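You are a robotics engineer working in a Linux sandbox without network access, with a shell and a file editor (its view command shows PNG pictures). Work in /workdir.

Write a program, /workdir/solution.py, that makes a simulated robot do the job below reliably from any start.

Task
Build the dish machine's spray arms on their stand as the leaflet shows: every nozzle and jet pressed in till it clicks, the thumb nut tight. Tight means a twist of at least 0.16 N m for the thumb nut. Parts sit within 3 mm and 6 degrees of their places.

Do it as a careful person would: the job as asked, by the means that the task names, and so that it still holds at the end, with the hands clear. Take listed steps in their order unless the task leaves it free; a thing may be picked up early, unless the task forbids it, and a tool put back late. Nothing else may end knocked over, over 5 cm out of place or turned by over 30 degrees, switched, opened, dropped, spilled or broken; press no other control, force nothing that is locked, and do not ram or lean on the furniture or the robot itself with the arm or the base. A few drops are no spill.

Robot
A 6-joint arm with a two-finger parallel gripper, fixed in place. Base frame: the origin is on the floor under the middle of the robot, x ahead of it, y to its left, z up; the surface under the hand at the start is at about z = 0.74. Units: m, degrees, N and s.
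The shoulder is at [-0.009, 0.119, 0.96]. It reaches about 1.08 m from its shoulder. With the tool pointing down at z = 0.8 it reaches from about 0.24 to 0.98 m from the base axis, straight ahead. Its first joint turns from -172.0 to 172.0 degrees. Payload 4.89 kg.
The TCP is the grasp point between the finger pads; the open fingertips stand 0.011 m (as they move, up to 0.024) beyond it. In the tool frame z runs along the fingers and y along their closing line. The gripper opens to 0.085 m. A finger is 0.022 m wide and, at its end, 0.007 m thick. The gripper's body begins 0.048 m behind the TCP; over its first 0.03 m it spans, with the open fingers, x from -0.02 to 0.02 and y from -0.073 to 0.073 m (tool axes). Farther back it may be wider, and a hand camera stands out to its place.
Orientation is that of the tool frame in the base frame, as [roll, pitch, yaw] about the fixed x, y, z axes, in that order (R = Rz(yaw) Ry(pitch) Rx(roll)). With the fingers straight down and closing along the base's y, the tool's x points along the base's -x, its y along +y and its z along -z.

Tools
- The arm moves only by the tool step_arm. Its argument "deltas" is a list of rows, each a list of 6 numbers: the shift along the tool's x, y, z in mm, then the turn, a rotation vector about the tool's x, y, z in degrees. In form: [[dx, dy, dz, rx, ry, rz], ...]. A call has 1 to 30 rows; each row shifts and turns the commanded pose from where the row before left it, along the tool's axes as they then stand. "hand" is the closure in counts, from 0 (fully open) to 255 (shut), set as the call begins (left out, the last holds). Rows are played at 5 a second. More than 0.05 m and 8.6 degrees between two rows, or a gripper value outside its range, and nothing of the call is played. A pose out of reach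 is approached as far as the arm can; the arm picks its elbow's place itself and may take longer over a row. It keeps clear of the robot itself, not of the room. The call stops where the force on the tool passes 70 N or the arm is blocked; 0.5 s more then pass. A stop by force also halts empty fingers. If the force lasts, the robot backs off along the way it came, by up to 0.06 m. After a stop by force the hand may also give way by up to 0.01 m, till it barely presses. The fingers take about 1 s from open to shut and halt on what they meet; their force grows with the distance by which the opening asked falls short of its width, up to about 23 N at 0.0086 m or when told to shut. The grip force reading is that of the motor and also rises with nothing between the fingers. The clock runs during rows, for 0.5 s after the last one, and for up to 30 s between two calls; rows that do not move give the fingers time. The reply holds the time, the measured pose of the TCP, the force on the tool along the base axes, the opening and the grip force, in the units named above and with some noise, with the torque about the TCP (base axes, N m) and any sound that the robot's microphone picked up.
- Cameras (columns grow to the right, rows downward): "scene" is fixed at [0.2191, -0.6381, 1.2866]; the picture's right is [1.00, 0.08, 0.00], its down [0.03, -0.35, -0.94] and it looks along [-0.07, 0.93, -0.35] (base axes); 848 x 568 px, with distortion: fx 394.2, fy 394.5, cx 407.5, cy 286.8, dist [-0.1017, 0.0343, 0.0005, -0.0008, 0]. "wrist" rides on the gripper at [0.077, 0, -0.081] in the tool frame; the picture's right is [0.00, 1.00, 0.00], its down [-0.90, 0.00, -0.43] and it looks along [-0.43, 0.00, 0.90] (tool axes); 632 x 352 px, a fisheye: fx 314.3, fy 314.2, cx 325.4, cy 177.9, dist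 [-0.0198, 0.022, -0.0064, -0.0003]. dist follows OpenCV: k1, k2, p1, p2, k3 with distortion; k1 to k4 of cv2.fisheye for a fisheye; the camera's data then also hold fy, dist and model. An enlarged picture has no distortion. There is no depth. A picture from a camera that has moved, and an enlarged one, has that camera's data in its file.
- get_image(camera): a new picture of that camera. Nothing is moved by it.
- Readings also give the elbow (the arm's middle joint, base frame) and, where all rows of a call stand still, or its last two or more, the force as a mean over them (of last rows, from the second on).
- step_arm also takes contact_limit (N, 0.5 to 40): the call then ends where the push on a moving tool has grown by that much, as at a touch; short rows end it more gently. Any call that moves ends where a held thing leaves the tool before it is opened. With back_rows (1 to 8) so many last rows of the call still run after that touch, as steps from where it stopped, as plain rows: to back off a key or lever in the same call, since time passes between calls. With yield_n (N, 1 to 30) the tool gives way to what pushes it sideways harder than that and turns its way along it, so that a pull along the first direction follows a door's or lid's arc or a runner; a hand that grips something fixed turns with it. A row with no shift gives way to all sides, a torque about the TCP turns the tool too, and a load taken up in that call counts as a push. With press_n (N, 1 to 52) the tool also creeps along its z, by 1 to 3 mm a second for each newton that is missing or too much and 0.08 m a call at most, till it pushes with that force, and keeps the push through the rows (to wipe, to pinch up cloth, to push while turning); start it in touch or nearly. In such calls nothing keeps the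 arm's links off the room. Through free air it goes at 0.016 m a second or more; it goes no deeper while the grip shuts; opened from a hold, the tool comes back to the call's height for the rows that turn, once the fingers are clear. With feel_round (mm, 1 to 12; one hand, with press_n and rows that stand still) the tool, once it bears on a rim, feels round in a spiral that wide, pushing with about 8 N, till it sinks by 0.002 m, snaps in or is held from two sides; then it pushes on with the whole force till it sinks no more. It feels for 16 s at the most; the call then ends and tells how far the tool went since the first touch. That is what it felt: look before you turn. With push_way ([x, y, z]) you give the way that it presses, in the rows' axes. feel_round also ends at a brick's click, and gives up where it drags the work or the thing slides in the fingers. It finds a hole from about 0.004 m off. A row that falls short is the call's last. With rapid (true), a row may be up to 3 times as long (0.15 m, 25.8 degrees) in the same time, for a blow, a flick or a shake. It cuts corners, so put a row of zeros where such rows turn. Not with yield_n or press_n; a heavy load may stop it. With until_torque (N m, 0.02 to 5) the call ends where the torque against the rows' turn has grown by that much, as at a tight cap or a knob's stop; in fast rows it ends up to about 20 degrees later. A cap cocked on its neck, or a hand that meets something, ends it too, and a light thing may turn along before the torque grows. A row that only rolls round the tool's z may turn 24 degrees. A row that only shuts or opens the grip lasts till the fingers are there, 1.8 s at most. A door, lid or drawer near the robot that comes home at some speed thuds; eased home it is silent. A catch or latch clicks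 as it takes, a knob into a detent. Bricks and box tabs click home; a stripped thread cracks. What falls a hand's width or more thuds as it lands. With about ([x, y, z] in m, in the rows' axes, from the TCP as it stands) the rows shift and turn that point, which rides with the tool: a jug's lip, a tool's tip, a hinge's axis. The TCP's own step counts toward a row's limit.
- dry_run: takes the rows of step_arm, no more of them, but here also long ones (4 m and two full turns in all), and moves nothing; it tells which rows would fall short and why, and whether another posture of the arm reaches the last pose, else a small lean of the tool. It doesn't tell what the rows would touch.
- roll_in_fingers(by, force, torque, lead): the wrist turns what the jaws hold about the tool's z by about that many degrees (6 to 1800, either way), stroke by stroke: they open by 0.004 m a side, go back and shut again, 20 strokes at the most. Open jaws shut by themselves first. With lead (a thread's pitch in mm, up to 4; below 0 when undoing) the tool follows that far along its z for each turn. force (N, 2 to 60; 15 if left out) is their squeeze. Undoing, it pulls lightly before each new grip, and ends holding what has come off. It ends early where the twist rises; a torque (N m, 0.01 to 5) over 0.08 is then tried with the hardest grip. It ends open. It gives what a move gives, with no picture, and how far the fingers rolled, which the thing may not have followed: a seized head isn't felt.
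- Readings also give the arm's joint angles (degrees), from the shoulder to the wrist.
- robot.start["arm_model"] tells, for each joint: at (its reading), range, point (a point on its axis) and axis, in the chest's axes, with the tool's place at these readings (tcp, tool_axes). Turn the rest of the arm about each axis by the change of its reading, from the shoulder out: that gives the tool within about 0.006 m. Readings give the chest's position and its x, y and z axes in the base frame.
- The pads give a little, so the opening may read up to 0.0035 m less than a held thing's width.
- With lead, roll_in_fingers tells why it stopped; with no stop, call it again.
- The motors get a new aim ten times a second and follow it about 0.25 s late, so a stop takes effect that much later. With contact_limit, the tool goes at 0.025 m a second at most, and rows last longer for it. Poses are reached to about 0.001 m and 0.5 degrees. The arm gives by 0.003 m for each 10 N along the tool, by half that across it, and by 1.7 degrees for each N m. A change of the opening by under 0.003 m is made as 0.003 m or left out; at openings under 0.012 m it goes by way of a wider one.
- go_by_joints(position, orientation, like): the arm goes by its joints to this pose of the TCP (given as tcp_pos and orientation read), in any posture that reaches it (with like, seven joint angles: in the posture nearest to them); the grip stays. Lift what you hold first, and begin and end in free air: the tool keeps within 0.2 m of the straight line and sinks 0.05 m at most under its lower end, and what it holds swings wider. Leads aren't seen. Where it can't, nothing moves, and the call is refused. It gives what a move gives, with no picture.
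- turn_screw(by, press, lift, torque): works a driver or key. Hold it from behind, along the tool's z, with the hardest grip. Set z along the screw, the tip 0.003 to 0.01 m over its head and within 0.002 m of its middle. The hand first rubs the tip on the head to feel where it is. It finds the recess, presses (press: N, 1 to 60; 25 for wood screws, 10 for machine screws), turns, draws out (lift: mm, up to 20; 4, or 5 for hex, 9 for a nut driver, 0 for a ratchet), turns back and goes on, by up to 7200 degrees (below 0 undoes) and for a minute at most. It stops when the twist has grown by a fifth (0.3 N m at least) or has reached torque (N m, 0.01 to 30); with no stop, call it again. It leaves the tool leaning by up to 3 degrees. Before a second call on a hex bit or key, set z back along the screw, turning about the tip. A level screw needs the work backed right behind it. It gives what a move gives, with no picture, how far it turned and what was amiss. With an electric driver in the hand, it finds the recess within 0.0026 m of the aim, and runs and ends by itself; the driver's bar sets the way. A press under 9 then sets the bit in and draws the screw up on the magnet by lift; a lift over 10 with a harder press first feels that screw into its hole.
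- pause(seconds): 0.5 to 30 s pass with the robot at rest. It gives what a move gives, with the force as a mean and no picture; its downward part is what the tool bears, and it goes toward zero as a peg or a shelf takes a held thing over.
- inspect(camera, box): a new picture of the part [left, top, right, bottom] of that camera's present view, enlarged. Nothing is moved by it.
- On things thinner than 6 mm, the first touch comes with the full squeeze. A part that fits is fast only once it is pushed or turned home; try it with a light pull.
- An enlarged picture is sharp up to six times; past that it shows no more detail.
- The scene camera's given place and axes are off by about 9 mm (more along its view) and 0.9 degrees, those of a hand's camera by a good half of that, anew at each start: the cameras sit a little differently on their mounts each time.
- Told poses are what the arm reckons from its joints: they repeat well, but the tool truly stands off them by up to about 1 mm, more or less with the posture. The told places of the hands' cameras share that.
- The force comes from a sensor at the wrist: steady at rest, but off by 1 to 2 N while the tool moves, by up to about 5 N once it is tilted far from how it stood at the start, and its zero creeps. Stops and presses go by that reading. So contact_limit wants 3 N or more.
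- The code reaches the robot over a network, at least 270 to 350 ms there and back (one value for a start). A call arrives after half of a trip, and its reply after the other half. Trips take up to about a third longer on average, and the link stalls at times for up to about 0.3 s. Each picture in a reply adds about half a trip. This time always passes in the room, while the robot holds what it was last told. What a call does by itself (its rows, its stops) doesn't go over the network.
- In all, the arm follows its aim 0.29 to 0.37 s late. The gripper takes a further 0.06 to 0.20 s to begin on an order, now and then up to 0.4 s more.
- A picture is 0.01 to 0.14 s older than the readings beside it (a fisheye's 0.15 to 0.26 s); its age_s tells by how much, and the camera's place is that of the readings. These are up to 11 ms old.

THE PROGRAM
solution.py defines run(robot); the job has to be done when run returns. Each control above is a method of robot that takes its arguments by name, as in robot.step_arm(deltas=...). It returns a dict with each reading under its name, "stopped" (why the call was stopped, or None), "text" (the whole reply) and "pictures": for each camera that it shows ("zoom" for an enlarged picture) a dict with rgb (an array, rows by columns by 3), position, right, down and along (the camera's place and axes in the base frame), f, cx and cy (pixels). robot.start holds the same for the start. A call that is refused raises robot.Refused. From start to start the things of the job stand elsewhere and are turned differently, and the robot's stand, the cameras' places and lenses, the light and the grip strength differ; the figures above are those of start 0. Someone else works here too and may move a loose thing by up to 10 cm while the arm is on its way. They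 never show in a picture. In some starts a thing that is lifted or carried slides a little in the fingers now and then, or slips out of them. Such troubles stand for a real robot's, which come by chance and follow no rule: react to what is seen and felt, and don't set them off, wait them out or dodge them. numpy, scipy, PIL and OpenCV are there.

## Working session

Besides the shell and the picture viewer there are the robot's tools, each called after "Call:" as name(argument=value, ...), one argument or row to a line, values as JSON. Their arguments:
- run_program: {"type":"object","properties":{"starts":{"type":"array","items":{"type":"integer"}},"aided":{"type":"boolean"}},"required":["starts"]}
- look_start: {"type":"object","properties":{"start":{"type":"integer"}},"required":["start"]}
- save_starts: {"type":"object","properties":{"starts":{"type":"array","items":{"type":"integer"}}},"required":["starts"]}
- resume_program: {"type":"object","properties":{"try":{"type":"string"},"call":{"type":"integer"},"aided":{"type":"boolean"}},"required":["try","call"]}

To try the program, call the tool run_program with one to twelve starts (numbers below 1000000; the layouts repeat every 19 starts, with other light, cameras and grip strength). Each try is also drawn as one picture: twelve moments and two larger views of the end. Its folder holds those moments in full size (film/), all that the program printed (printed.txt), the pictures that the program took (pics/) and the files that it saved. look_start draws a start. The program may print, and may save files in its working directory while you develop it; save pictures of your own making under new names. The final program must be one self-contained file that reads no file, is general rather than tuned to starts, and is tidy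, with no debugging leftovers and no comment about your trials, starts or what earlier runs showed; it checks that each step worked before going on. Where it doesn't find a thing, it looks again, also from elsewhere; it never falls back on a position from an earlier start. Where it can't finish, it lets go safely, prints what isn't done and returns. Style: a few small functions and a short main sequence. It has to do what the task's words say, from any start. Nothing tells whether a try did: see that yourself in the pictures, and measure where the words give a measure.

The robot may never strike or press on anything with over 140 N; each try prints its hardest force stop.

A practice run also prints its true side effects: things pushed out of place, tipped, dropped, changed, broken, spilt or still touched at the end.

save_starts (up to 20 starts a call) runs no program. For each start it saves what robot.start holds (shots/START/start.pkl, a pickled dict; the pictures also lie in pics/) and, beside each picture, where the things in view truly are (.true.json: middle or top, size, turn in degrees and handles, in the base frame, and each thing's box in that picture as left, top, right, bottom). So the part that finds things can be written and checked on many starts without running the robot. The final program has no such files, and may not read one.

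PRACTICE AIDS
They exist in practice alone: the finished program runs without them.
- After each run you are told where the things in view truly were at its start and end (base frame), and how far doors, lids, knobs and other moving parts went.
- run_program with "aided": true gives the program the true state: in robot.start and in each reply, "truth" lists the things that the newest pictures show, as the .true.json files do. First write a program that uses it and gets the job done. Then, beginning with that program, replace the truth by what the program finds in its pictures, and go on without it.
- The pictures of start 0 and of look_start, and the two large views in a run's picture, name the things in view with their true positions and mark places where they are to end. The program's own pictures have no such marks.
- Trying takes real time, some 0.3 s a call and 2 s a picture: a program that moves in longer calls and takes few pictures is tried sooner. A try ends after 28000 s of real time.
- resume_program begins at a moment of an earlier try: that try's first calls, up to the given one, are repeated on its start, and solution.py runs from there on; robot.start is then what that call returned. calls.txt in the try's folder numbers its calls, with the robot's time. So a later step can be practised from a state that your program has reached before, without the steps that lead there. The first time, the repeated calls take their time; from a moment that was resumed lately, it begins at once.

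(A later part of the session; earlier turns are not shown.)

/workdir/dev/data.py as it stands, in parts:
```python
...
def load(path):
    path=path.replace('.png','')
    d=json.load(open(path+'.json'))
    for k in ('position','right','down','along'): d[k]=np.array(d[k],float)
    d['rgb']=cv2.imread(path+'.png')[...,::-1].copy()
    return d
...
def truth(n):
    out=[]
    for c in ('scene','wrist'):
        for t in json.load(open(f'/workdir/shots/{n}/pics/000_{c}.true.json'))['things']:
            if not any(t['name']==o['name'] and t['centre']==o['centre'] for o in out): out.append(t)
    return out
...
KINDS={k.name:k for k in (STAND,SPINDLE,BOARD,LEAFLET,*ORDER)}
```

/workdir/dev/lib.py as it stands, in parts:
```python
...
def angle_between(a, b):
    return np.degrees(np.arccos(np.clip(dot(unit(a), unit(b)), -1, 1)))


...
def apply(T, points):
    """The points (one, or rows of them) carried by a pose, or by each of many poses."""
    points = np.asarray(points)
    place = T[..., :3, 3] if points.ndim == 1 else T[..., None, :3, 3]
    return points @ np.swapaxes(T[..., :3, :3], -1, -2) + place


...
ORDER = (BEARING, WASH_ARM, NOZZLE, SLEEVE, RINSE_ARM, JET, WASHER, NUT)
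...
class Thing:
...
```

```bash
cd /workdir && cat dev/src/35_bench.py dev/src/40_arm.py dev/src/50_plan.py dev/src/60_job.py dev/tails/survey1.py
```

```text
# ---------------------------------------------------------------- what is known of the bench

class Relief:
    """The height of the highest thing over each cell of a patch."""

    def __init__(self, patch, things, ground):
        self.patch, self.heights, self.grown = patch, patch.blank() + ground, {}
        solids = [solid for thing in things for solid in thing.solids]
        for solid in sorted(solids, key=lambda solid: solid[:, 2].max()):
            fill(self.heights, patch.cells(solid), solid[:, 2].max())

    def near(self, points, margin):
        """The greatest height within the margin of each point."""
        if margin not in self.grown:
            self.grown[margin] = cv2.dilate(self.heights, disc(margin / self.patch.cell))
        return self.patch.read(self.grown[margin], points)

    def gap(self, points, margin):
        """How far the lowest of each row of points is above what lies within the margin."""
        return (points[..., 2] - self.near(points, margin)).min(-1)


class Bench:
    """The things on the bench and the lie of the bench itself."""

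    def __init__(self, stand):
        self.stand, self.level = stand.pose, stand.pose[2, 3]
        self.things = [stand, Thing(SPINDLE, stand.pose)]
        self.patch = Patch(stand.pose[:3, 3], 1000, 4)
        self.top = self.patch.blank() + 1
        self.ground = self.patch.blank() + self.level

    def of(self, *kinds):
        return [thing for thing in self.things if thing.kind in kinds]

    def loose(self, *kinds):
        return [thing for thing in self.of(*kinds) if not thing.seated]

    def others(self, thing):
        return [other for other in self.things if other is not thing]

    def missing(self):
        return [kind for kind in (LEAFLET, BOARD, *ORDER) if len(self.of(kind)) < kind.count]

    def chart(self, views):
        """Maps the bench top, then looks for the large things that are not yet known."""
        wood = self.patch.wood(views, [], self.level)
        _, labels, stats, _ = cv2.connectedComponentsWithStats(cv2.erode((wood > 0.3).astype(np.uint8), disc(2)))
        cells = np.argwhere(np.isin(labels, 1 + np.flatnonzero(stats[1:, 4] > 0.15 * stats[1:, 4].max())))[:, ::-1]
        self.top = self.patch.blank()
        fill(self.top, cells, 1)
        self.top = cv2.dilate(self.top, disc(2))
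        points = self.patch.points(np.argwhere(self.top)[:, ::-1], 0)
        back = unit(points[np.argmin(dot(points, points))])
        for kind in (LEAFLET, BOARD, *ARMS):
            if not self.of(kind):
                headings = heading_of(back) + np.arange(-45, 46, 3) if kind is LEAFLET else range(0, 180, 3)
                found = find_large(views, kind, self.things, self.patch, self.level, headings)
                self.things += [found] if found else []
        self.fence(wood, back, (points @ back).min())

    def fence(self, wood, back, front):
        """Raises the ground over strange things, beside the bench and behind the leaflet, where the wall is."""
        cells = np.indices(wood.shape)[::-1].transpose(1, 2, 0)
        behind = self.patch.points(cells, 0) @ back
        wall = max([(solid @ back).max() for thing in self.of(LEAFLET) for solid in thing.solids], default=1000)
        known = cv2.dilate(self.patch.mask([solid for thing in self.things for solid in thing.solids]), disc(12))
        strange = cv2.morphologyEx((wood < 0) * self.top * (1 - known), cv2.MORPH_OPEN, disc(6)) > 0
        strange &= behind > front + 100
        beside = (self.top == 0) & (behind > front + 60)
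        self.ground = self.level + np.select([behind > wall + 20, beside, strange], [700, 80, 60]).astype(np.float32)

    def relief(self, things, around=None):
        """A coarse relief of the whole bench, or a fine one around a point."""
        if around is None:
            return Relief(self.patch, things, self.ground)
        return Relief(Patch(around, 110, 0.7), things, self.level)

    def guesses(self, view, kind, pixel):
        """The poses in which a part could rest on the bench or on something flat, and show at that pixel."""
        relief = self.relief(self.of(STAND, BOARD, *ARMS), view.on_level(pixel, self.level + 20))
        floors = {self.level} | {solid[:, 2].max() for thing in self.of(STAND, BOARD, *ARMS)
                                 for solid in thing.solids[:len(thing.kind.plate)]}
        found = {True: [], False: []}
        for floor, T in product(floors, resting_poses(kind)):
            seen = apply(T, kind.middle) if kind.tint else apply(T, Z * kind.height)
            place = view.on_level(pixel, floor + seen[2]) - seen
            if abs(relief.near(place, 0) - floor) < 0.5 or floor == self.level:
                found[abs(relief.near(place, 0) - floor) < 0.5].append(shifted(T, place))
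        return found[True] or found[False]

    def update(self, view):
        """Brings the small loose parts in line with what the view shows."""
        for thing in self.loose(*SEARCH):
            self.confirm(view, thing)
        for kind in SEARCH:
            self.discover(view, kind)

    def confirm(self, view, thing):
        """Measures a part anew if this view is about as sharp as any before, and forgets it if it is gone."""
        kind, sharpness = thing.kind, view.scale(thing.middle)
        if sharpness < 0.8 * min(thing.sharpness, 2.5) or not view.shows(view.project(thing.middle)):
            return
        hidden = view.cover(self.others(thing), thing.middle[2])
        stain = blobs(view, kind, hidden)
        if likeness(view, kind, thing.pose, stain, hidden)[1] < 0.5:
            return
        guesses = self.guesses(view, kind, view.project(apply(thing.pose, kind.middle if kind.tint else Z * 18)))
        quality, T = max(best_match(view, kind, [thing.pose], stain, hidden),
                         best_match(view, kind, guesses, stain, hidden), key=lambda result: result[0])
        if quality < GOOD_MATCH:
            self.things.remove(thing)
        else:
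            thing.pose, thing.sharpness, thing.quality = T, sharpness, quality

    def discover(self, view, kind):
        """Adds the parts of one kind that the view shows and that are not known."""
        alike = {SLEEVE: self.of(STAND, SPINDLE, *ORDER), NUT: self.of(STAND, SPINDLE, *ORDER)}.get(kind, self.of(kind))
        taken = view.hand | view.mask([solid for thing in alike + self.of(LEAFLET) for solid in thing.solids],
                                      2 * view.scale(view.on_level(view.size / 2, self.level)))
        stain = blobs(view, kind, taken)
        spots = thick_spots(view, kind, stain, self.level) if kind.tint else dark_holes(view, stain, self.level)
        for pixel in spots:
            place = view.on_level(pixel, self.level + 10)
            if not self.patch.read(self.top, place) or self.patch.read(self.ground, place) > self.level + 100:
                continue
            hidden = view.cover(self.things, self.level + 18) | (taken if kind is SLEEVE else False)
            quality, T = best_match(view, kind, self.guesses(view, kind, pixel), stain, hidden)
            found = Thing(kind, T, sharpness=view.scale(place), quality=quality)
            apart = all(np.linalg.norm(found.middle - thing.middle) > 0.8 * kind.width for thing in self.of(kind))
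            if quality > GOOD_MATCH and apart and likeness(view, kind, T, stain, hidden)[1] > 0.45:
                self.things.append(found)


GOOD_MATCH = 0.45


# ---------------------------------------------------------------- the arm

class Kinematics:
    """Joint angles for tool poses, in the elbow-up posture that the arm starts in."""

    def __init__(self, start):
        model = start["arm_model"]
        points, axes, tcp = np.array(model["point"]) * 1000, np.array(model["axis"]), np.array(model["tcp"]) * 1000
        self.base = points[0] + np.array(start["chest position"]) * 1000
        self.offset = (points[5] - points[0]) @ axes[1]
        self.upper = np.linalg.norm(np.cross(points[3] - points[1], axes[1]))
        self.fore = np.linalg.norm(np.cross(points[4] - points[3], axes[1]))
        self.wrist, self.hand = (points[5] - tcp) @ axes[5], (tcp - points[5]) @ axes[6]
        self.ranges = np.delete(np.array(model["range"], float), 2, 0)
        self.ranges[2, 0], self.ranges[4] = 14, (25, 155)

    def solve(self, T):
        """The joint angles (NaN out of reach) and points along the wrist and the forearm."""
        z = T[..., :3, 2]
        head = T[..., :3, 3] - self.hand * z - self.base
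        with np.errstate(invalid="ignore"):
            yaw = np.radians(heading_of(head)) - np.arcsin(self.offset / np.linalg.norm(head[..., :2], axis=-1))
            ahead = np.stack([np.cos(yaw), np.sin(yaw), 0 * yaw], -1)
            left = np.cross(Z, ahead)
            link = unit(np.cross(z, left))
            knuckle = head - self.wrist * link
            out, up = dot(knuckle, ahead), knuckle[..., 2]
            elbow = np.arccos((out ** 2 + up ** 2 - self.upper ** 2 - self.fore ** 2) / (2 * self.upper * self.fore))
        shoulder = np.arctan2(out, up) - np.arctan2(self.fore * np.sin(elbow), self.upper + self.fore * np.cos(elbow))
        pitch = shoulder + elbow + np.arctan2(link[..., 2], dot(link, ahead))
        roll = np.arctan2(dot(np.cross(T[..., :3, 0], link), z), -dot(link, T[..., :3, 0]))
        joints = np.degrees(np.stack([yaw, shoulder, elbow, pitch, np.arccos(dot(z, left)), roll], -1))
        bend = self.upper * (np.sin(shoulder)[..., None] * ahead + np.cos(shoulder)[..., None] * Z)
        inner = knuckle - self.offset * left
        links = [head + 60 * z, head, knuckle, knuckle - 65 * left, inner, 0.75 * inner + 0.25 * bend,
                 0.5 * (inner + bend)]
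        return joints, np.nan_to_num(np.stack(links, -2)) + self.base

    def slack(self, joints):
        """The degrees left to the nearest end of a joint's range; negative out of reach."""
        room = np.minimum(joints - self.ranges[:, 0], self.ranges[:, 1] - joints).min(-1)
        return np.nan_to_num(room, nan=-1.0)

    @staticmethod
    def rotation(joints):
        yaw, shoulder, elbow, pitch, side, roll = np.moveaxis(joints, -1, 0)
        return (turn(Z, yaw) @ turn(Y, shoulder + elbow - pitch) @ turn(X, 90 - side)
                @ np.diag([-1.0, 1, -1]) @ turn(Z, roll))


class Arm:
    """Moves the tool to poses and keeps the newest readings."""

    def __init__(self, robot):
        self.robot, self.reading, self.heard = robot, robot.start, ""
        self.kinematics = Kinematics(robot.start)
        self.camera = Camera(robot.start, self.pose)
        self.aim = self.pose

    @property
    def pose(self):
        rotation = Rotation.from_euler("xyz", self.reading["orientation"], degrees=True).as_matrix()
        return pose(np.array(self.reading["tcp_pos"]) * 1000, rotation)

    @property
    def joints(self):
        return np.delete(self.reading["joint angles"], 2)

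    @property
    def opening(self):
        return float(np.clip(self.reading["gripper_width"] * 1000, 0, FULL_OPENING))

    def call(self, control, **arguments):
        """Runs one control of the robot; returns why it stopped early, if it did."""
        try:
            self.reading = getattr(self.robot, control)(**arguments)
        except self.robot.Refused as refusal:
            raise Trouble(f"{control} was refused: {refusal}") from refusal
        self.heard += self.reading["text"]
        self.aim = self.pose
        return self.reading["stopped"]

    def follow(self, poses, opening=None, **options):
        """Plays one row for each pose; returns why it stopped early, if it did."""
        poses = np.array([self.aim, *poses])
        steps = inverse(poses[:-1]) @ poses[1:]
        rows = np.c_[steps[:, :3, 3], Rotation.from_matrix(steps[:, :3, :3]).as_rotvec(degrees=True)].tolist()
        if opening is not None:
            options["hand"] = int(round(255 * (1 - opening / FULL_OPENING)))
        for first in range(0, len(rows), 30):
            stopped = self.call("step_arm", deltas=rows[first:first + 30], **options)
            if stopped:
                return stopped
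        self.aim = poses[-1]
        return None

    def line(self, start, goal, stride=40.0):
        """Poses from start to goal: the TCP goes straight and the joints turn the tool evenly."""
        first, last = self.kinematics.solve(np.array([start, goal]))[0]
        if np.isnan([first, last]).any():
            raise Trouble("a pose is out of reach")
        way = goal[:3, 3] - start[:3, 3]
        rotations = self.kinematics.rotation(np.linspace(first, last, 13))
        fastest = Rotation.from_matrix(np.swapaxes(rotations[:-1], 1, 2) @ rotations[1:]).magnitude().max()
        count = int(max(np.linalg.norm(way), np.degrees(fastest) * 12 * 5) / stride) + 1
        share = np.arange(1, count + 1)[:, None] / count
        return list(pose(start[:3, 3] + share * way, self.kinematics.rotation(first + share * (last - first))))

    def land(self, poses, opening=None):
        """Follows poses through free air and ends with a short row, as that is tracked most closely."""
        goal = poses[-1]
        stopped = self.follow([*poses[:-1], shifted(goal, 3 * Z), goal, goal], opening)
        if stopped or np.linalg.norm(self.pose[:3, 3] - goal[:3, 3]) > 8:
            self.aim = self.pose
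            raise Trouble(f"the arm did not get there ({stopped})")
        self.aim = between(goal, self.pose, 0.5)

    def move(self, goal, opening=None):
        self.land(self.line(self.aim, goal), opening)

    def feel(self, way, limit, stride=4.0):
        """Goes slowly along a vector; True if it met something that pushed back by limit newtons."""
        count = int(np.linalg.norm(way) / stride) + 1
        return bool(self.follow([shifted(self.aim, way * (i + 1) / count) for i in range(count)], contact_limit=limit))

    def set_opening(self, opening):
        self.follow([self.aim] * (2 + int(abs(opening - self.opening) / 17)), opening)

    def picture(self, target, half_width):
        frame = self.camera.box_around(self.pose, target, half_width)
        return View(self.robot.inspect(camera="wrist", box=frame)["pictures"]["zoom"], self.camera, self.opening)


# ---------------------------------------------------------------- planning

LINK_RADIUS = 50


@lru_cache
def body_skin(opening):
    return skin(body_boxes(opening), 13)


@lru_cache
def finger_skin(opening, shut, spacing):
    return skin(finger_boxes(opening, shut), spacing)


def in_batches(measure, tools):
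    return np.concatenate([np.zeros(0)] + [measure(tools[i:i + 500].astype(np.float32))
                                           for i in range(0, len(tools), 500)])


class Planner:
    """Judges tool poses against what is known of the bench."""

    def __init__(self, kinematics, bench):
        self.kinematics, self.bench = kinematics, bench

    def slack(self, tools):
        """The degrees left in the joints' ranges; negative out of reach or near the robot's own column."""
        joints, links = self.kinematics.solve(tools)
        apart = np.linalg.norm(links[..., :4, :2] - self.kinematics.base[:2], axis=-1).min(-1) > 230
        return np.where(apart, self.kinematics.slack(joints), -1.0)

    def rise(self, tools, points, relief, margin):
        """How far each pose must rise for the arm's links and these points of the tool to keep a margin."""
        def measure(batch):
            links = relief.gap(self.kinematics.solve(batch)[1], LINK_RADIUS + margin) - LINK_RADIUS
            return margin - np.minimum(relief.gap(apply(batch, points), margin), links)
        return in_batches(measure, tools)

    def way(self, line, points):
        """Lifts a close-set line of poses over what is under it; returns the poses to play."""
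        line = np.array(line)
        relief = self.bench.relief(self.bench.things)
        needed = line[:, 2, 3] + np.maximum(self.rise(line, points, relief, 14), 0)
        steps = np.abs(np.subtract.outer(np.arange(len(line)), np.arange(len(line))))
        lifted = line.copy()
        lifted[:, 2, 3] = np.maximum((needed - 12 * np.maximum(steps - 2, 0)).max(1), line[:, 2, 3])
        if self.kinematics.slack(self.kinematics.solve(lifted)[0]).min() < -8 or np.isnan(self.kinematics.solve(lifted)[0]).any():
            raise Trouble("no clear way is within reach")
        poses = [line[0]]
        for target in [lifted[0], *lifted[:-1:2], lifted[-1], lifted[-1], line[-1]]:
            count = int(np.linalg.norm(target[:3, 3] - poses[-1][:3, 3]) / 46) + 1
            poses += [between(poses[-1], target, (i + 1) / count) for i in range(count)]
        return poses[1:]

    def viewpoint(self, target, distance, slant, camera, joints, rng):
        """A clear pose from which the camera sees the target at about that slant from straight down."""
        headings, leans, gazes = grid(np.arange(-150, 151, 30), (-25, -10, 5, 20, 35), (3, 14, 25))
        headings = headings + heading_of(target)
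        rays = aimed(target, headings, leans + gazes)[:, :3, 2]
        tools = aimed(target - distance * rays, headings, leans) @ pose(-camera.on_tool[:3, 3])
        relief = self.bench.relief(self.bench.things)
        points = np.vstack([body_skin(FULL_OPENING), finger_skin(FULL_OPENING, 0, 13)])
        clear = (self.slack(tools) > 8) & (self.rise(tools, points, relief, 14) <= 0)
        if not clear.any():
            raise Trouble("there is no clear viewpoint")
        sight = target - np.arange(40, 160, 8)[:, None] * rays[:, None]
        effort = np.abs(self.kinematics.solve(tools)[0] - joints).max(1)
        cost = np.abs(np.abs(leans + gazes) - slant) + effort / 8 + 40 * (relief.gap(sight, 14) < 0)
        return tools[np.argmin(np.where(clear, cost + rng.uniform(0, 5, len(cost)), np.inf))]


# ---------------------------------------------------------------- looking around

class Worker:
    """The arm at the bench: it knows what is there and what it holds, and finds its own way."""

    def __init__(self, robot):
        self.arm, self.rng = Arm(robot), np.random.default_rng(0)
        self.bench = self.planner = self.held = None

    def travel(self, goal, opening=None):
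        widest = round(max(self.arm.opening, opening or 0))
        points = [body_skin(widest), finger_skin(widest, 0, 13)]
        if self.held:
            points.append(apply(self.held.pose, skin(self.held.kind.solids, 10)))
        line = [self.arm.aim, *self.arm.line(self.arm.aim, goal, stride=20)]
        self.arm.land(self.planner.way(line, np.vstack(points)), opening)

    def look(self, target, distance=250, half_width=125, slant=15):
        """Takes a picture of a place from a clear viewpoint, and notes what it shows."""
        arm = self.arm
        self.travel(self.planner.viewpoint(target, distance, slant, arm.camera, arm.joints, self.rng), FULL_OPENING)
        view = arm.picture(target, half_width)
        self.bench.update(view)
        return view


def high_pose(heading):
    """A pose well above the bench from which the camera looks out along a heading."""
    return aimed(turn(Z, heading) @ X * 540 + Z * (BENCH_LEVEL + 400), heading, 12)


def from_above(arm, heading, radii, half_width):
    """Pictures of places along a heading, taken from high up; none if the arm cannot turn that far."""
    try:
        arm.move(high_pose(heading), FULL_OPENING)
    except Trouble:
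        return []
    return [arm.picture(turn(Z, heading) @ X * radius + Z * BENCH_LEVEL, half_width) for radius in radii]


def find_stand(arm):
    views = [arm.picture(apply(arm.pose, 350 * Z), 450)]
    ahead = heading_of(arm.pose[:3, 3])
    for heading in (None, 0, 40, -40, 75, -75):
        if heading is not None:
            views += from_above(arm, heading + ahead / 4, [600], 500)
        arm.camera.balance(views)
        stand = find_large(views[-1:], STAND, [], Patch(views[-1].tool[:3, 3], 700, 4), BENCH_LEVEL)
        if stand:
            return stand
    raise Trouble("the stand was not found")


def calibrate(arm, stand):
    """Views the stand from several sides and solves for its pose and the camera's mount together."""
    target, views = stand.pose[:3, 3] + 30 * Z, []
    for heading, lean, gaze, distance in ((140, 0, 18, 330), (70, -15, 5, 300), (0, 25, 5, 350),
                                          (0, -20, 25, 290), (-70, 10, 20, 330), (-140, -10, 10, 330)):
        heading += heading_of(target)
        eye = target - distance * aimed(target, heading, lean + gaze)[:3, 2]
        arm.move(aimed(eye, heading, lean) @ pose(-arm.camera.on_tool[:3, 3]), FULL_OPENING)
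        views.append(arm.picture(target, 190))
    guess = flat_pose([*stand.pose[:2, 3], BENCH_LEVEL], heading_of(stand.pose[:3, 0]))
    stand.pose, support = fit(views, STAND, guess, (15, 0.5, 0.1, 3), (24, 20, 16, 12, 12, 8, 5, 3, 2, 1, 1),
                              [view.hand for view in views], calibrate=True)
    if support < 0.5:
        raise Trouble("the stand could not be measured")
    return views


def survey(worker):
    """Finds the stand, calibrates the camera on it and maps the bench."""
    arm = worker.arm
    stand = find_stand(arm)
    close, views = calibrate(arm, stand), []
    for side in (-52, -26, 0, 26, 52):
        views += from_above(arm, heading_of(stand.pose[:3, 3]) + side, (520, 860), 290)
    worker.bench = Bench(stand)
    worker.planner = Planner(arm.kinematics, worker.bench)
    worker.bench.chart(views + close)
    for view in close + views:
        worker.bench.update(view)


def run(robot):
    import pickle, time
    w = Worker(robot)
    t = time.time()
    survey(w)
    e = w.arm.camera.error
    print(np.round(w.bench.stand[:3, 3], 1), np.round(e[:3, 3], 1), np.round(Rotation.from_matrix(e[:3, :3]).as_rotvec(degrees=True), 2), time.time() - t)
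    pickle.dump((e, w.arm.camera.gain, w.bench.top, w.bench.ground, [(x.kind.name, x.pose) for x in w.bench.things]), open("bench.pkl", "wb"))
    for thing in w.bench.loose(*SEARCH)[::2]:
        if thing in w.bench.things:
            try:
                w.look(thing.middle)
            except Trouble as trouble:
                print(trouble, thing.middle)
    pickle.dump((e, w.arm.camera.gain, w.bench.top, w.bench.ground, [(x.kind.name, x.pose) for x in w.bench.things]), open("bench2.pkl", "wb"))
```

```bash
cd /workdir && cat dev/data.py dev/t_detect.py dev/mont.py; ls runs; ls runs/014_start0 runs/014_start0/pics; cat runs/014_start0/printed.txt; cat shots/0/pics/000_scene.true.json | head -60
```

```text
import sys, json, glob, pickle, cv2, numpy as np
sys.path.insert(0,'/workdir/dev')
import lib
from lib import *
from mont import mont
def load(path):
    path=path.replace('.png','')
    d=json.load(open(path+'.json'))
    for k in ('position','right','down','along'): d[k]=np.array(d[k],float)
    d['rgb']=cv2.imread(path+'.png')[...,::-1].copy()
    return d
def start_of(n): return pickle.load(open(f'/workdir/shots/{n}/start.pkl','rb'))
def tool_of(s): return pose(np.array(s['tcp_pos'])*1000, Rotation.from_euler('xyz',s['orientation'],degrees=True).as_matrix())
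def survey(n):
    s=start_of(n); cam=Camera(s,tool_of(s))
    files=[f for r in ('009','010','011','012') for f in sorted(glob.glob(f'/workdir/runs/{r}_start{n}/pics/*zoom.png'))]
    return [View(load(f),cam,85.0) for f in files]
def truth(n):
    out=[]
    for c in ('scene','wrist'):
        for t in json.load(open(f'/workdir/shots/{n}/pics/000_{c}.true.json'))['things']:
            if not any(t['name']==o['name'] and t['centre']==o['centre'] for o in out): out.append(t)
    return out
def overlay(view,things,im=None,col=(0,255,0),s=1):
    if im is None: im=cv2.resize(view.rgb[...,::-1],None,fx=s,fy=s,interpolation=cv2.INTER_CUBIC)
    for t in things:
        for solid in t.solids:
            px=(view.project(solid)+0.5)*s-0.5
            if np.abs(px).max()>5000: continue
            cv2.polylines(im,[cv2.convexHull(np.round(px*16).astype(np.int32))],True,col,1,cv2.LINE_AA,4)
        for m in t.kind.marks:
            px=(view.project(apply(t.pose,m))+0.5)*s-0.5
            if np.abs(px).max()>5000: continue
            cv2.polylines(im,[np.round(px*16).astype(np.int32)],True,(255,0,255),1,cv2.LINE_AA,4)
    return im
def run_views(folder, n=None):
    n=int(folder.split('start')[-1].strip('/')) if n is None else n
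    pic=load(f'{folder}/pics/000_wrist') 
    s=start_of(n%19)
    cam=Camera(s,tool_of(s))
    files=sorted(glob.glob(f'{folder}/pics/*zoom.png'))
    vs=[View(load(f),cam,85.0) for f in files]
    for v,f in zip(vs,files): v.name=f.split('/')[-1][:3]
    return vs
def rv(T): return np.round(Rotation.from_matrix(T[:3,:3]).as_rotvec(degrees=True),2)
KINDS={k.name:k for k in (STAND,SPINDLE,BOARD,LEAFLET,*ORDER)}
import sys,time; sys.path.insert(0,'/workdir/dev')
from data import *
L=pickle.load(open('/workdir/dev/large.pkl','rb'))
KINDS={k.name:k for k in (STAND,SPINDLE,BOARD,LEAFLET,*ORDER)}
def axis_of(t):
    return None
res={}
for n in map(int,sys.argv[1:]):
    if n==13: continue
    vs=survey(n); vs[0].camera.balance(vs[0]); t0=time.time()
    vs[0].camera.error=L[n][0]
    b=Bench(Thing(STAND,L[n][1][0][1]))
    b.chart(vs); t1=time.time()
    for v in vs[2:]: b.update(v)
    s=f'{n} t{t1-t0:.0f}+{time.time()-t1:.0f} '
    used=set(); errs=[]; qs=[]
    for t in truth(n):
        k=KINDS[t['name']]; c=np.array(t['centre'])*1000
        cand=[(np.linalg.norm(apply(x.pose,Z*k.height/2)-c),i) for i,x in enumerate(b.things) if x.kind is k]
        if not cand or min(cand)[0]>12: s+=f' MISS {k.name} {c};'; continue
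        d,i=min(cand); used.add(i); x=b.things[i]; errs.append(d)
        tilt=angle_between(x.axis,Z)
        if k in SEARCH: qs.append(x.quality)
        if d>6 or abs(tilt-t['tilt'])>14: s+=f' {k.name} {c} d{d:.1f} tilt {tilt:.0f}/{t["tilt"]} q{x.quality:.2f};'
    for i,x in enumerate(b.things):
        if i not in used and x.kind in ORDER: s+=f' FALSE {x.kind.name} {np.round(x.middle)} q{x.quality:.2f};'
    print(s,'med err %.1f minq %.2f'%(np.median(errs),min(qs)),[k.name for k in b.missing()],flush=True)
    pickle.dump((b.stand,b.top,b.ground,[(x.kind.name,x.pose) for x in b.things]),open(f'/tmp/bench{n}.pkl','wb'))
import sys, cv2, numpy as np
def mont(files, out, cols=2, size=None, rot=False, label=True):
    ims=[]
    for f in files:
        im=cv2.imread(f) if isinstance(f,str) else f
        if rot: im=im[::-1,::-1].copy()
        if size: 
            s=size/max(im.shape[:2]); im=cv2.resize(im,None,fx=s,fy=s,interpolation=cv2.INTER_AREA if s<1 else cv2.INTER_CUBIC)
        if label and isinstance(f,str): cv2.putText(im,f.split('/')[-1][:-4],(5,15),0,0.5,(0,0,255),1)
        ims.append(im)
    h=max(i.shape[0] for i in ims); w=max(i.shape[1] for i in ims)
    rows=(len(ims)+cols-1)//cols
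    M=np.zeros((rows*h,cols*w,3),np.uint8)
    for k,i in enumerate(ims): M[k//cols*h:k//cols*h+i.shape[0],k%cols*w:k%cols*w+i.shape[1]]=i
    cv2.imwrite(out,M)
if __name__=='__main__':
    mont(sys.argv[4:],sys.argv[1],int(sys.argv[2]),int(sys.argv[3]) or None)
002_start1
003_start6
004_start6
005_start7
006_start7
007_start7
008_start7
009_start0
010_start1
010_start2
010_start3
010_start4
010_start5
010_start6
010_start7
010_start8
010_start9
011_start10
011_start11
011_start12
011_start13
011_start14
011_start15
011_start16
011_start17
011_start18
012_start13
012_start15
013_start13
014_start0
014_start13
014_start15
014_start7
runs/014_start0:
bench.pkl
bench2.pkl
calls.txt
film
film.png
pics
printed.txt
solution.py

runs/014_start0/pics:
000_scene.json
000_scene.png
000_wrist.json
000_wrist.png
001_zoom.json
001_zoom.png
004_zoom.json
004_zoom.png
006_zoom.json
006_zoom.png
009_zoom.json
009_zoom.png
011_zoom.json
011_zoom.png
014_zoom.json
014_zoom.png
016_zoom.json
016_zoom.png
019_zoom.json
019_zoom.png
020_zoom.json
020_zoom.png
022_zoom.json
022_zoom.png
023_zoom.json
023_zoom.png
026_zoom.json
026_zoom.png
027_zoom.json
027_zoom.png
029_zoom.json
029_zoom.png
030_zoom.json
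030_zoom.png
033_zoom.json
033_zoom.png
034_zoom.json
034_zoom.png
037_zoom.json
037_zoom.png
039_zoom.json
039_zoom.png
042_zoom.json
042_zoom.png
044_zoom.json
044_zoom.png
047_zoom.json
047_zoom.png
049_zoom.json
049_zoom.png
052_zoom.json
052_zoom.png
056_zoom.json
056_zoom.png
[580.  368.4 740.7] [ -1.2   6.5 -13.7] [-0.72  0.15 -0.11] 61.285133838653564
{"time_s": 0.0, "things": [{"name": "wash arm", "centre": [0.582, 0.525, 0.751], "size": [0.34, 0.036, 0.022], "yaw": -16.0, "tilt": 0, "foot_top_z": [0.74, 0.762], "box": [500, 305, 610, 332]}, {"name": "rinse arm", "centre": [0.269, 0.591, 0.748], "size": [0.256, 0.024, 0.016], "yaw": -135.0, "tilt": 0, "foot_top_z": [0.74, 0.756], "box": [426, 297, 482, 322]}, {"name": "thrust bearing", "centre": [0.547, 0.293, 0.748], "size": [0.034, 0.034, 0.01], "yaw": 2.0, "tilt": 11, "foot_top_z": [0.739, 0.758], "box": [555, 350, 569, 361]}, {"name": "spacer sleeve", "centre": [0.813, 0.435, 0.757], "size": [0.026, 0.026, 0.034], "yaw": 3.0, "tilt": 0, "foot_top_z": [0.74, 0.774], "box": [632, 324, 643, 338]}, {"name": "top washer", "centre": [0.587, 0.135, 0.744], "size": [0.03, 0.03, 0.009], "yaw": -27.0, "tilt": 0, "foot_top_z": [0.74, 0.749], "box": [590, 386, 604, 397]}, {"name": "wash nozzle", "centre": [0.742, 0.285, 0.75], "size": [0.02, 0.02, 0.027], "yaw": 115.0, "tilt": 90, "foot_top_z": [0.74, 0.76], "box": [630, 353, 641, 363]}, {"name": "wash nozzle", "centre": [0.788, -0.046, 0.75], "size": [0.02, 0.02, 0.027], "yaw": 56.0, "tilt": 90, "foot_top_z": [0.74, 0.76], "box": [728, 441, 742, 455]}, {"name": "wash nozzle", "centre": [0.83, 0.009, 0.75], "size": [0.02, 0.02, 0.027], "yaw": 51.0, "tilt": 90, "foot_top_z": [0.74, 0.76], "box": [731, 422, 744, 435]}, {"name": "wash nozzle", "centre": [0.903, 0.276, 0.75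], "size": [0.02, 0.02, 0.027], "yaw": -95.0, "tilt": 90, "foot_top_z": [0.74, 0.76], "box": [691, 356, 702, 365]}, {"name": "wash nozzle", "centre": [0.64, 0.152, 0.75], "size": [0.02, 0.02, 0.027], "yaw": -23.0, "tilt": 90, "foot_top_z": [0.74, 0.76], "box": [611, 381, 624, 390]}, {"name": "wash nozzle", "centre": [0.756, 0.245, 0.75], "size": [0.02, 0.02, 0.027], "yaw": -70.0, "tilt": 90, "foot_top_z": [0.74, 0.76], "box": [642, 361, 653, 371]}, {"name": "rinse jet", "centre": [0.723, 0.03, 0.756], "size": [0.016, 0.016, 0.025], "yaw": 62.0, "tilt": 90, "foot_top_z": [0.746, 0.766], "box": [673, 413, 688, 423]}, {"name": "rinse jet", "centre": [0.704, 0.355, 0.748], "size": [0.016, 0.016, 0.025], "yaw": -150.0, "tilt": 90, "foot_top_z": [0.74, 0.756], "box": [607, 342, 616, 349]}, {"name": "rinse jet", "centre": [0.849, 0.082, 0.756], "size": [0.016, 0.016, 0.025], "yaw": 56.0, "tilt": 90, "foot_top_z": [0.746, 0.766], "box": [717, 399, 732, 408]}, {"name": "rinse jet", "centre": [0.812, 0.133, 0.756], "size": [0.016, 0.016, 0.025], "yaw": -140.0, "tilt": 90, "foot_top_z": [0.746, 0.766], "box": [688, 386, 701, 394]}, {"name": "thumb nut", "centre": [0.919, 0.017, 0.749], "size": [0.034, 0.034, 0.018], "yaw": -94.0, "tilt": 0, "foot_top_z": [0.74, 0.758], "box": [768, 418, 791, 435]}]}
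```

View /workdir/start0/pics/000_scene.png

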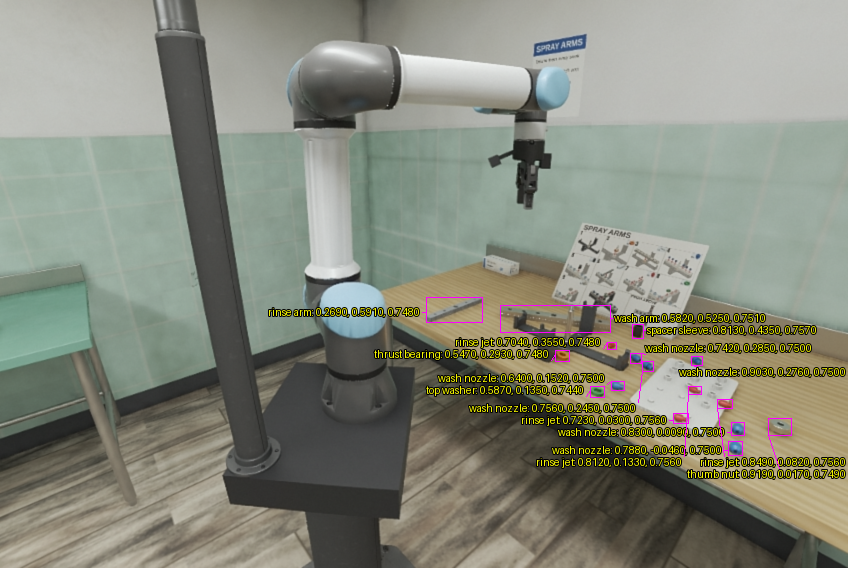

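```bash
cd /workdir && cat > dev/cmp.py <<'EOF'
import sys; sys.path.insert(0,'/workdir/dev')
from data import *
def compare(n, things, verbose=True):
    s=''; used=set(); errs=[]
    for t in truth(n%19):
        k=KINDS[t['name']]; c=np.array(t['centre'])*1000
        cand=[(np.linalg.norm(apply(x.pose,Z*k.height/2)-c),i) for i,x in enumerate(things) if x.kind is k]
        if not cand or min(cand)[0]>12: s+=f' MISS {k.name} {c};'; continue
        d,i=min(cand); used.add(i); x=things[i]; errs.append(apply(x.pose,Z*k.height/2)-c)
        tilt=angle_between(x.axis,Z)
        if d>3 or abs(tilt-t['tilt'])>10: s+=f' {k.name} {c} d{np.round(errs[-1],1)} tilt {tilt:.0f}/{t["tilt"]} q{x.quality:.2f};'
    for i,x in enumerate(things):
        if i not in used and x.kind in ORDER: s+=f' FALSE {x.kind.name} {np.round(x.middle)} q{x.quality:.2f};'
    errs=np.array(errs)
    return s+f' | mean {np.round(errs.mean(0),1)} sd {np.round(errs.std(0),1)}'
if __name__=='__main__':
    for f in sys.argv[1:]:
        n=int(f.split('start')[-1].split('/')[0])
        e,g,top,ground,th=pickle.load(open(f,'rb'))
        print(f,compare(n,[Thing(KINDS[a],b) for a,b in th]))
EOF
python3 dev/cmp.py runs/014_start*/bench*.pkl
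```

```text
runs/014_start0/bench.pkl  spacer sleeve [813. 435. 757.] d[ 5.8  3.4 -2.9] tilt 89/0 q0.00; wash nozzle [903. 276. 750.] d[2.5 1.8 0.2] tilt 79/90 q0.00; rinse jet [723.  30. 756.] d[-5.5  2.6  6.3] tilt 13/90 q0.00; FALSE spacer sleeve [ 83. 874. 754.] q0.00; | mean [0.9 1.2 0.7] sd [2.1 0.8 1.8]
runs/014_start0/bench2.pkl  spacer sleeve [813. 435. 757.] d[ 5.8  3.4 -2.9] tilt 89/0 q0.00; | mean [0.4 1.  0.2] sd [1.5 0.8 1.2]
runs/014_start13/bench.pkl  top washer [435.  10. 744.] d[ 0.4 -1.5  1.6] tilt 16/0 q0.00; wash nozzle [855. -56. 750.] d[ 1.  -0.2  4.6] tilt 170/90 q0.00; rinse jet [546. -16. 750.] d[ 1.4 -2.  -0.8] tilt 94/108 q0.00; FALSE thumb nut [676.  42. 750.] q0.00; FALSE thumb nut [708.   6. 750.] q0.00; FALSE thumb nut [739. -30. 750.] q0.00; FALSE thumb nut [697. -58. 759.] q0.00; | mean [ 1.1 -0.8  1.1] sd [0.5 0.7 1.1]
runs/014_start13/bench2.pkl  FALSE thumb nut [676.  42. 750.] q0.00; FALSE thumb nut [708.   6. 750.] q0.00; FALSE thumb nut [739. -30. 750.] q0.00; | mean [ 0.3 -0.2  0.8] sd [0.5 0.6 0.5]
runs/014_start15/bench.pkl  wash nozzle [846.  78. 758.] d[ 9.2  0.2 -6.9] tilt 94/90 q0.00; wash nozzle [897. 201. 750.] d[ 3.1 -1.   0.6] tilt 85/90 q0.00; FALSE thumb nut [733. 150. 760.] q0.00; | mean [ 1.7 -0.3  0.6] sd [2.1 0.7 2. ]
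runs/014_start15/bench2.pkl  | mean [0.6 0.4 1.2] sd [0.5 0.5 0.6]
runs/014_start7/bench.pkl  rinse arm [283. 516. 748.] d[ 0.6 -0.4  3. ] tilt 0/0 q0.00; MISS thrust bearing [454.  35. 745.]; wash nozzle [620. 131. 756.] d[ 1.4 -1.8  0.4] tilt 77/90 q0.00; wash nozzle [679.  30. 750.] d[ 2.2 -1.   0.4] tilt 79/90 q0.00; rinse jet [864. 113. 749.] d[ 3.9  0.  -0.2] tilt 87/103 q0.00; rinse jet [585.  64. 748.] d[ 1.2 -1.3  0.2] tilt 77/90 q0.00; rinse jet [ 833. -138.  748.] d[ 3.  -1.3  0.5] tilt 81/90 q0.00; FALSE thumb nut [777.  76. 750.] q0.00; | mean [ 1.5 -0.6  0.9] sd [0.9 0.6 0.7]
runs/014_start7/bench2.pkl  rinse arm [283. 516. 748.] d[ 0.6 -0.4  3. ] tilt 0/0 q0.00; MISS thrust bearing [454.  35. 745.]; top washer [712. 123. 744.] d[-0.5 -0.9  0.2] tilt 13/0 q0.00; rinse jet [ 833. -138.  748.] d[ 3.  -1.3  0.5] tilt 81/90 q0.00; FALSE thumb nut [777.  76. 750.] q0.00; | mean [ 0.7 -0.7  0.9] sd [0.8 0.5 0.9]
```

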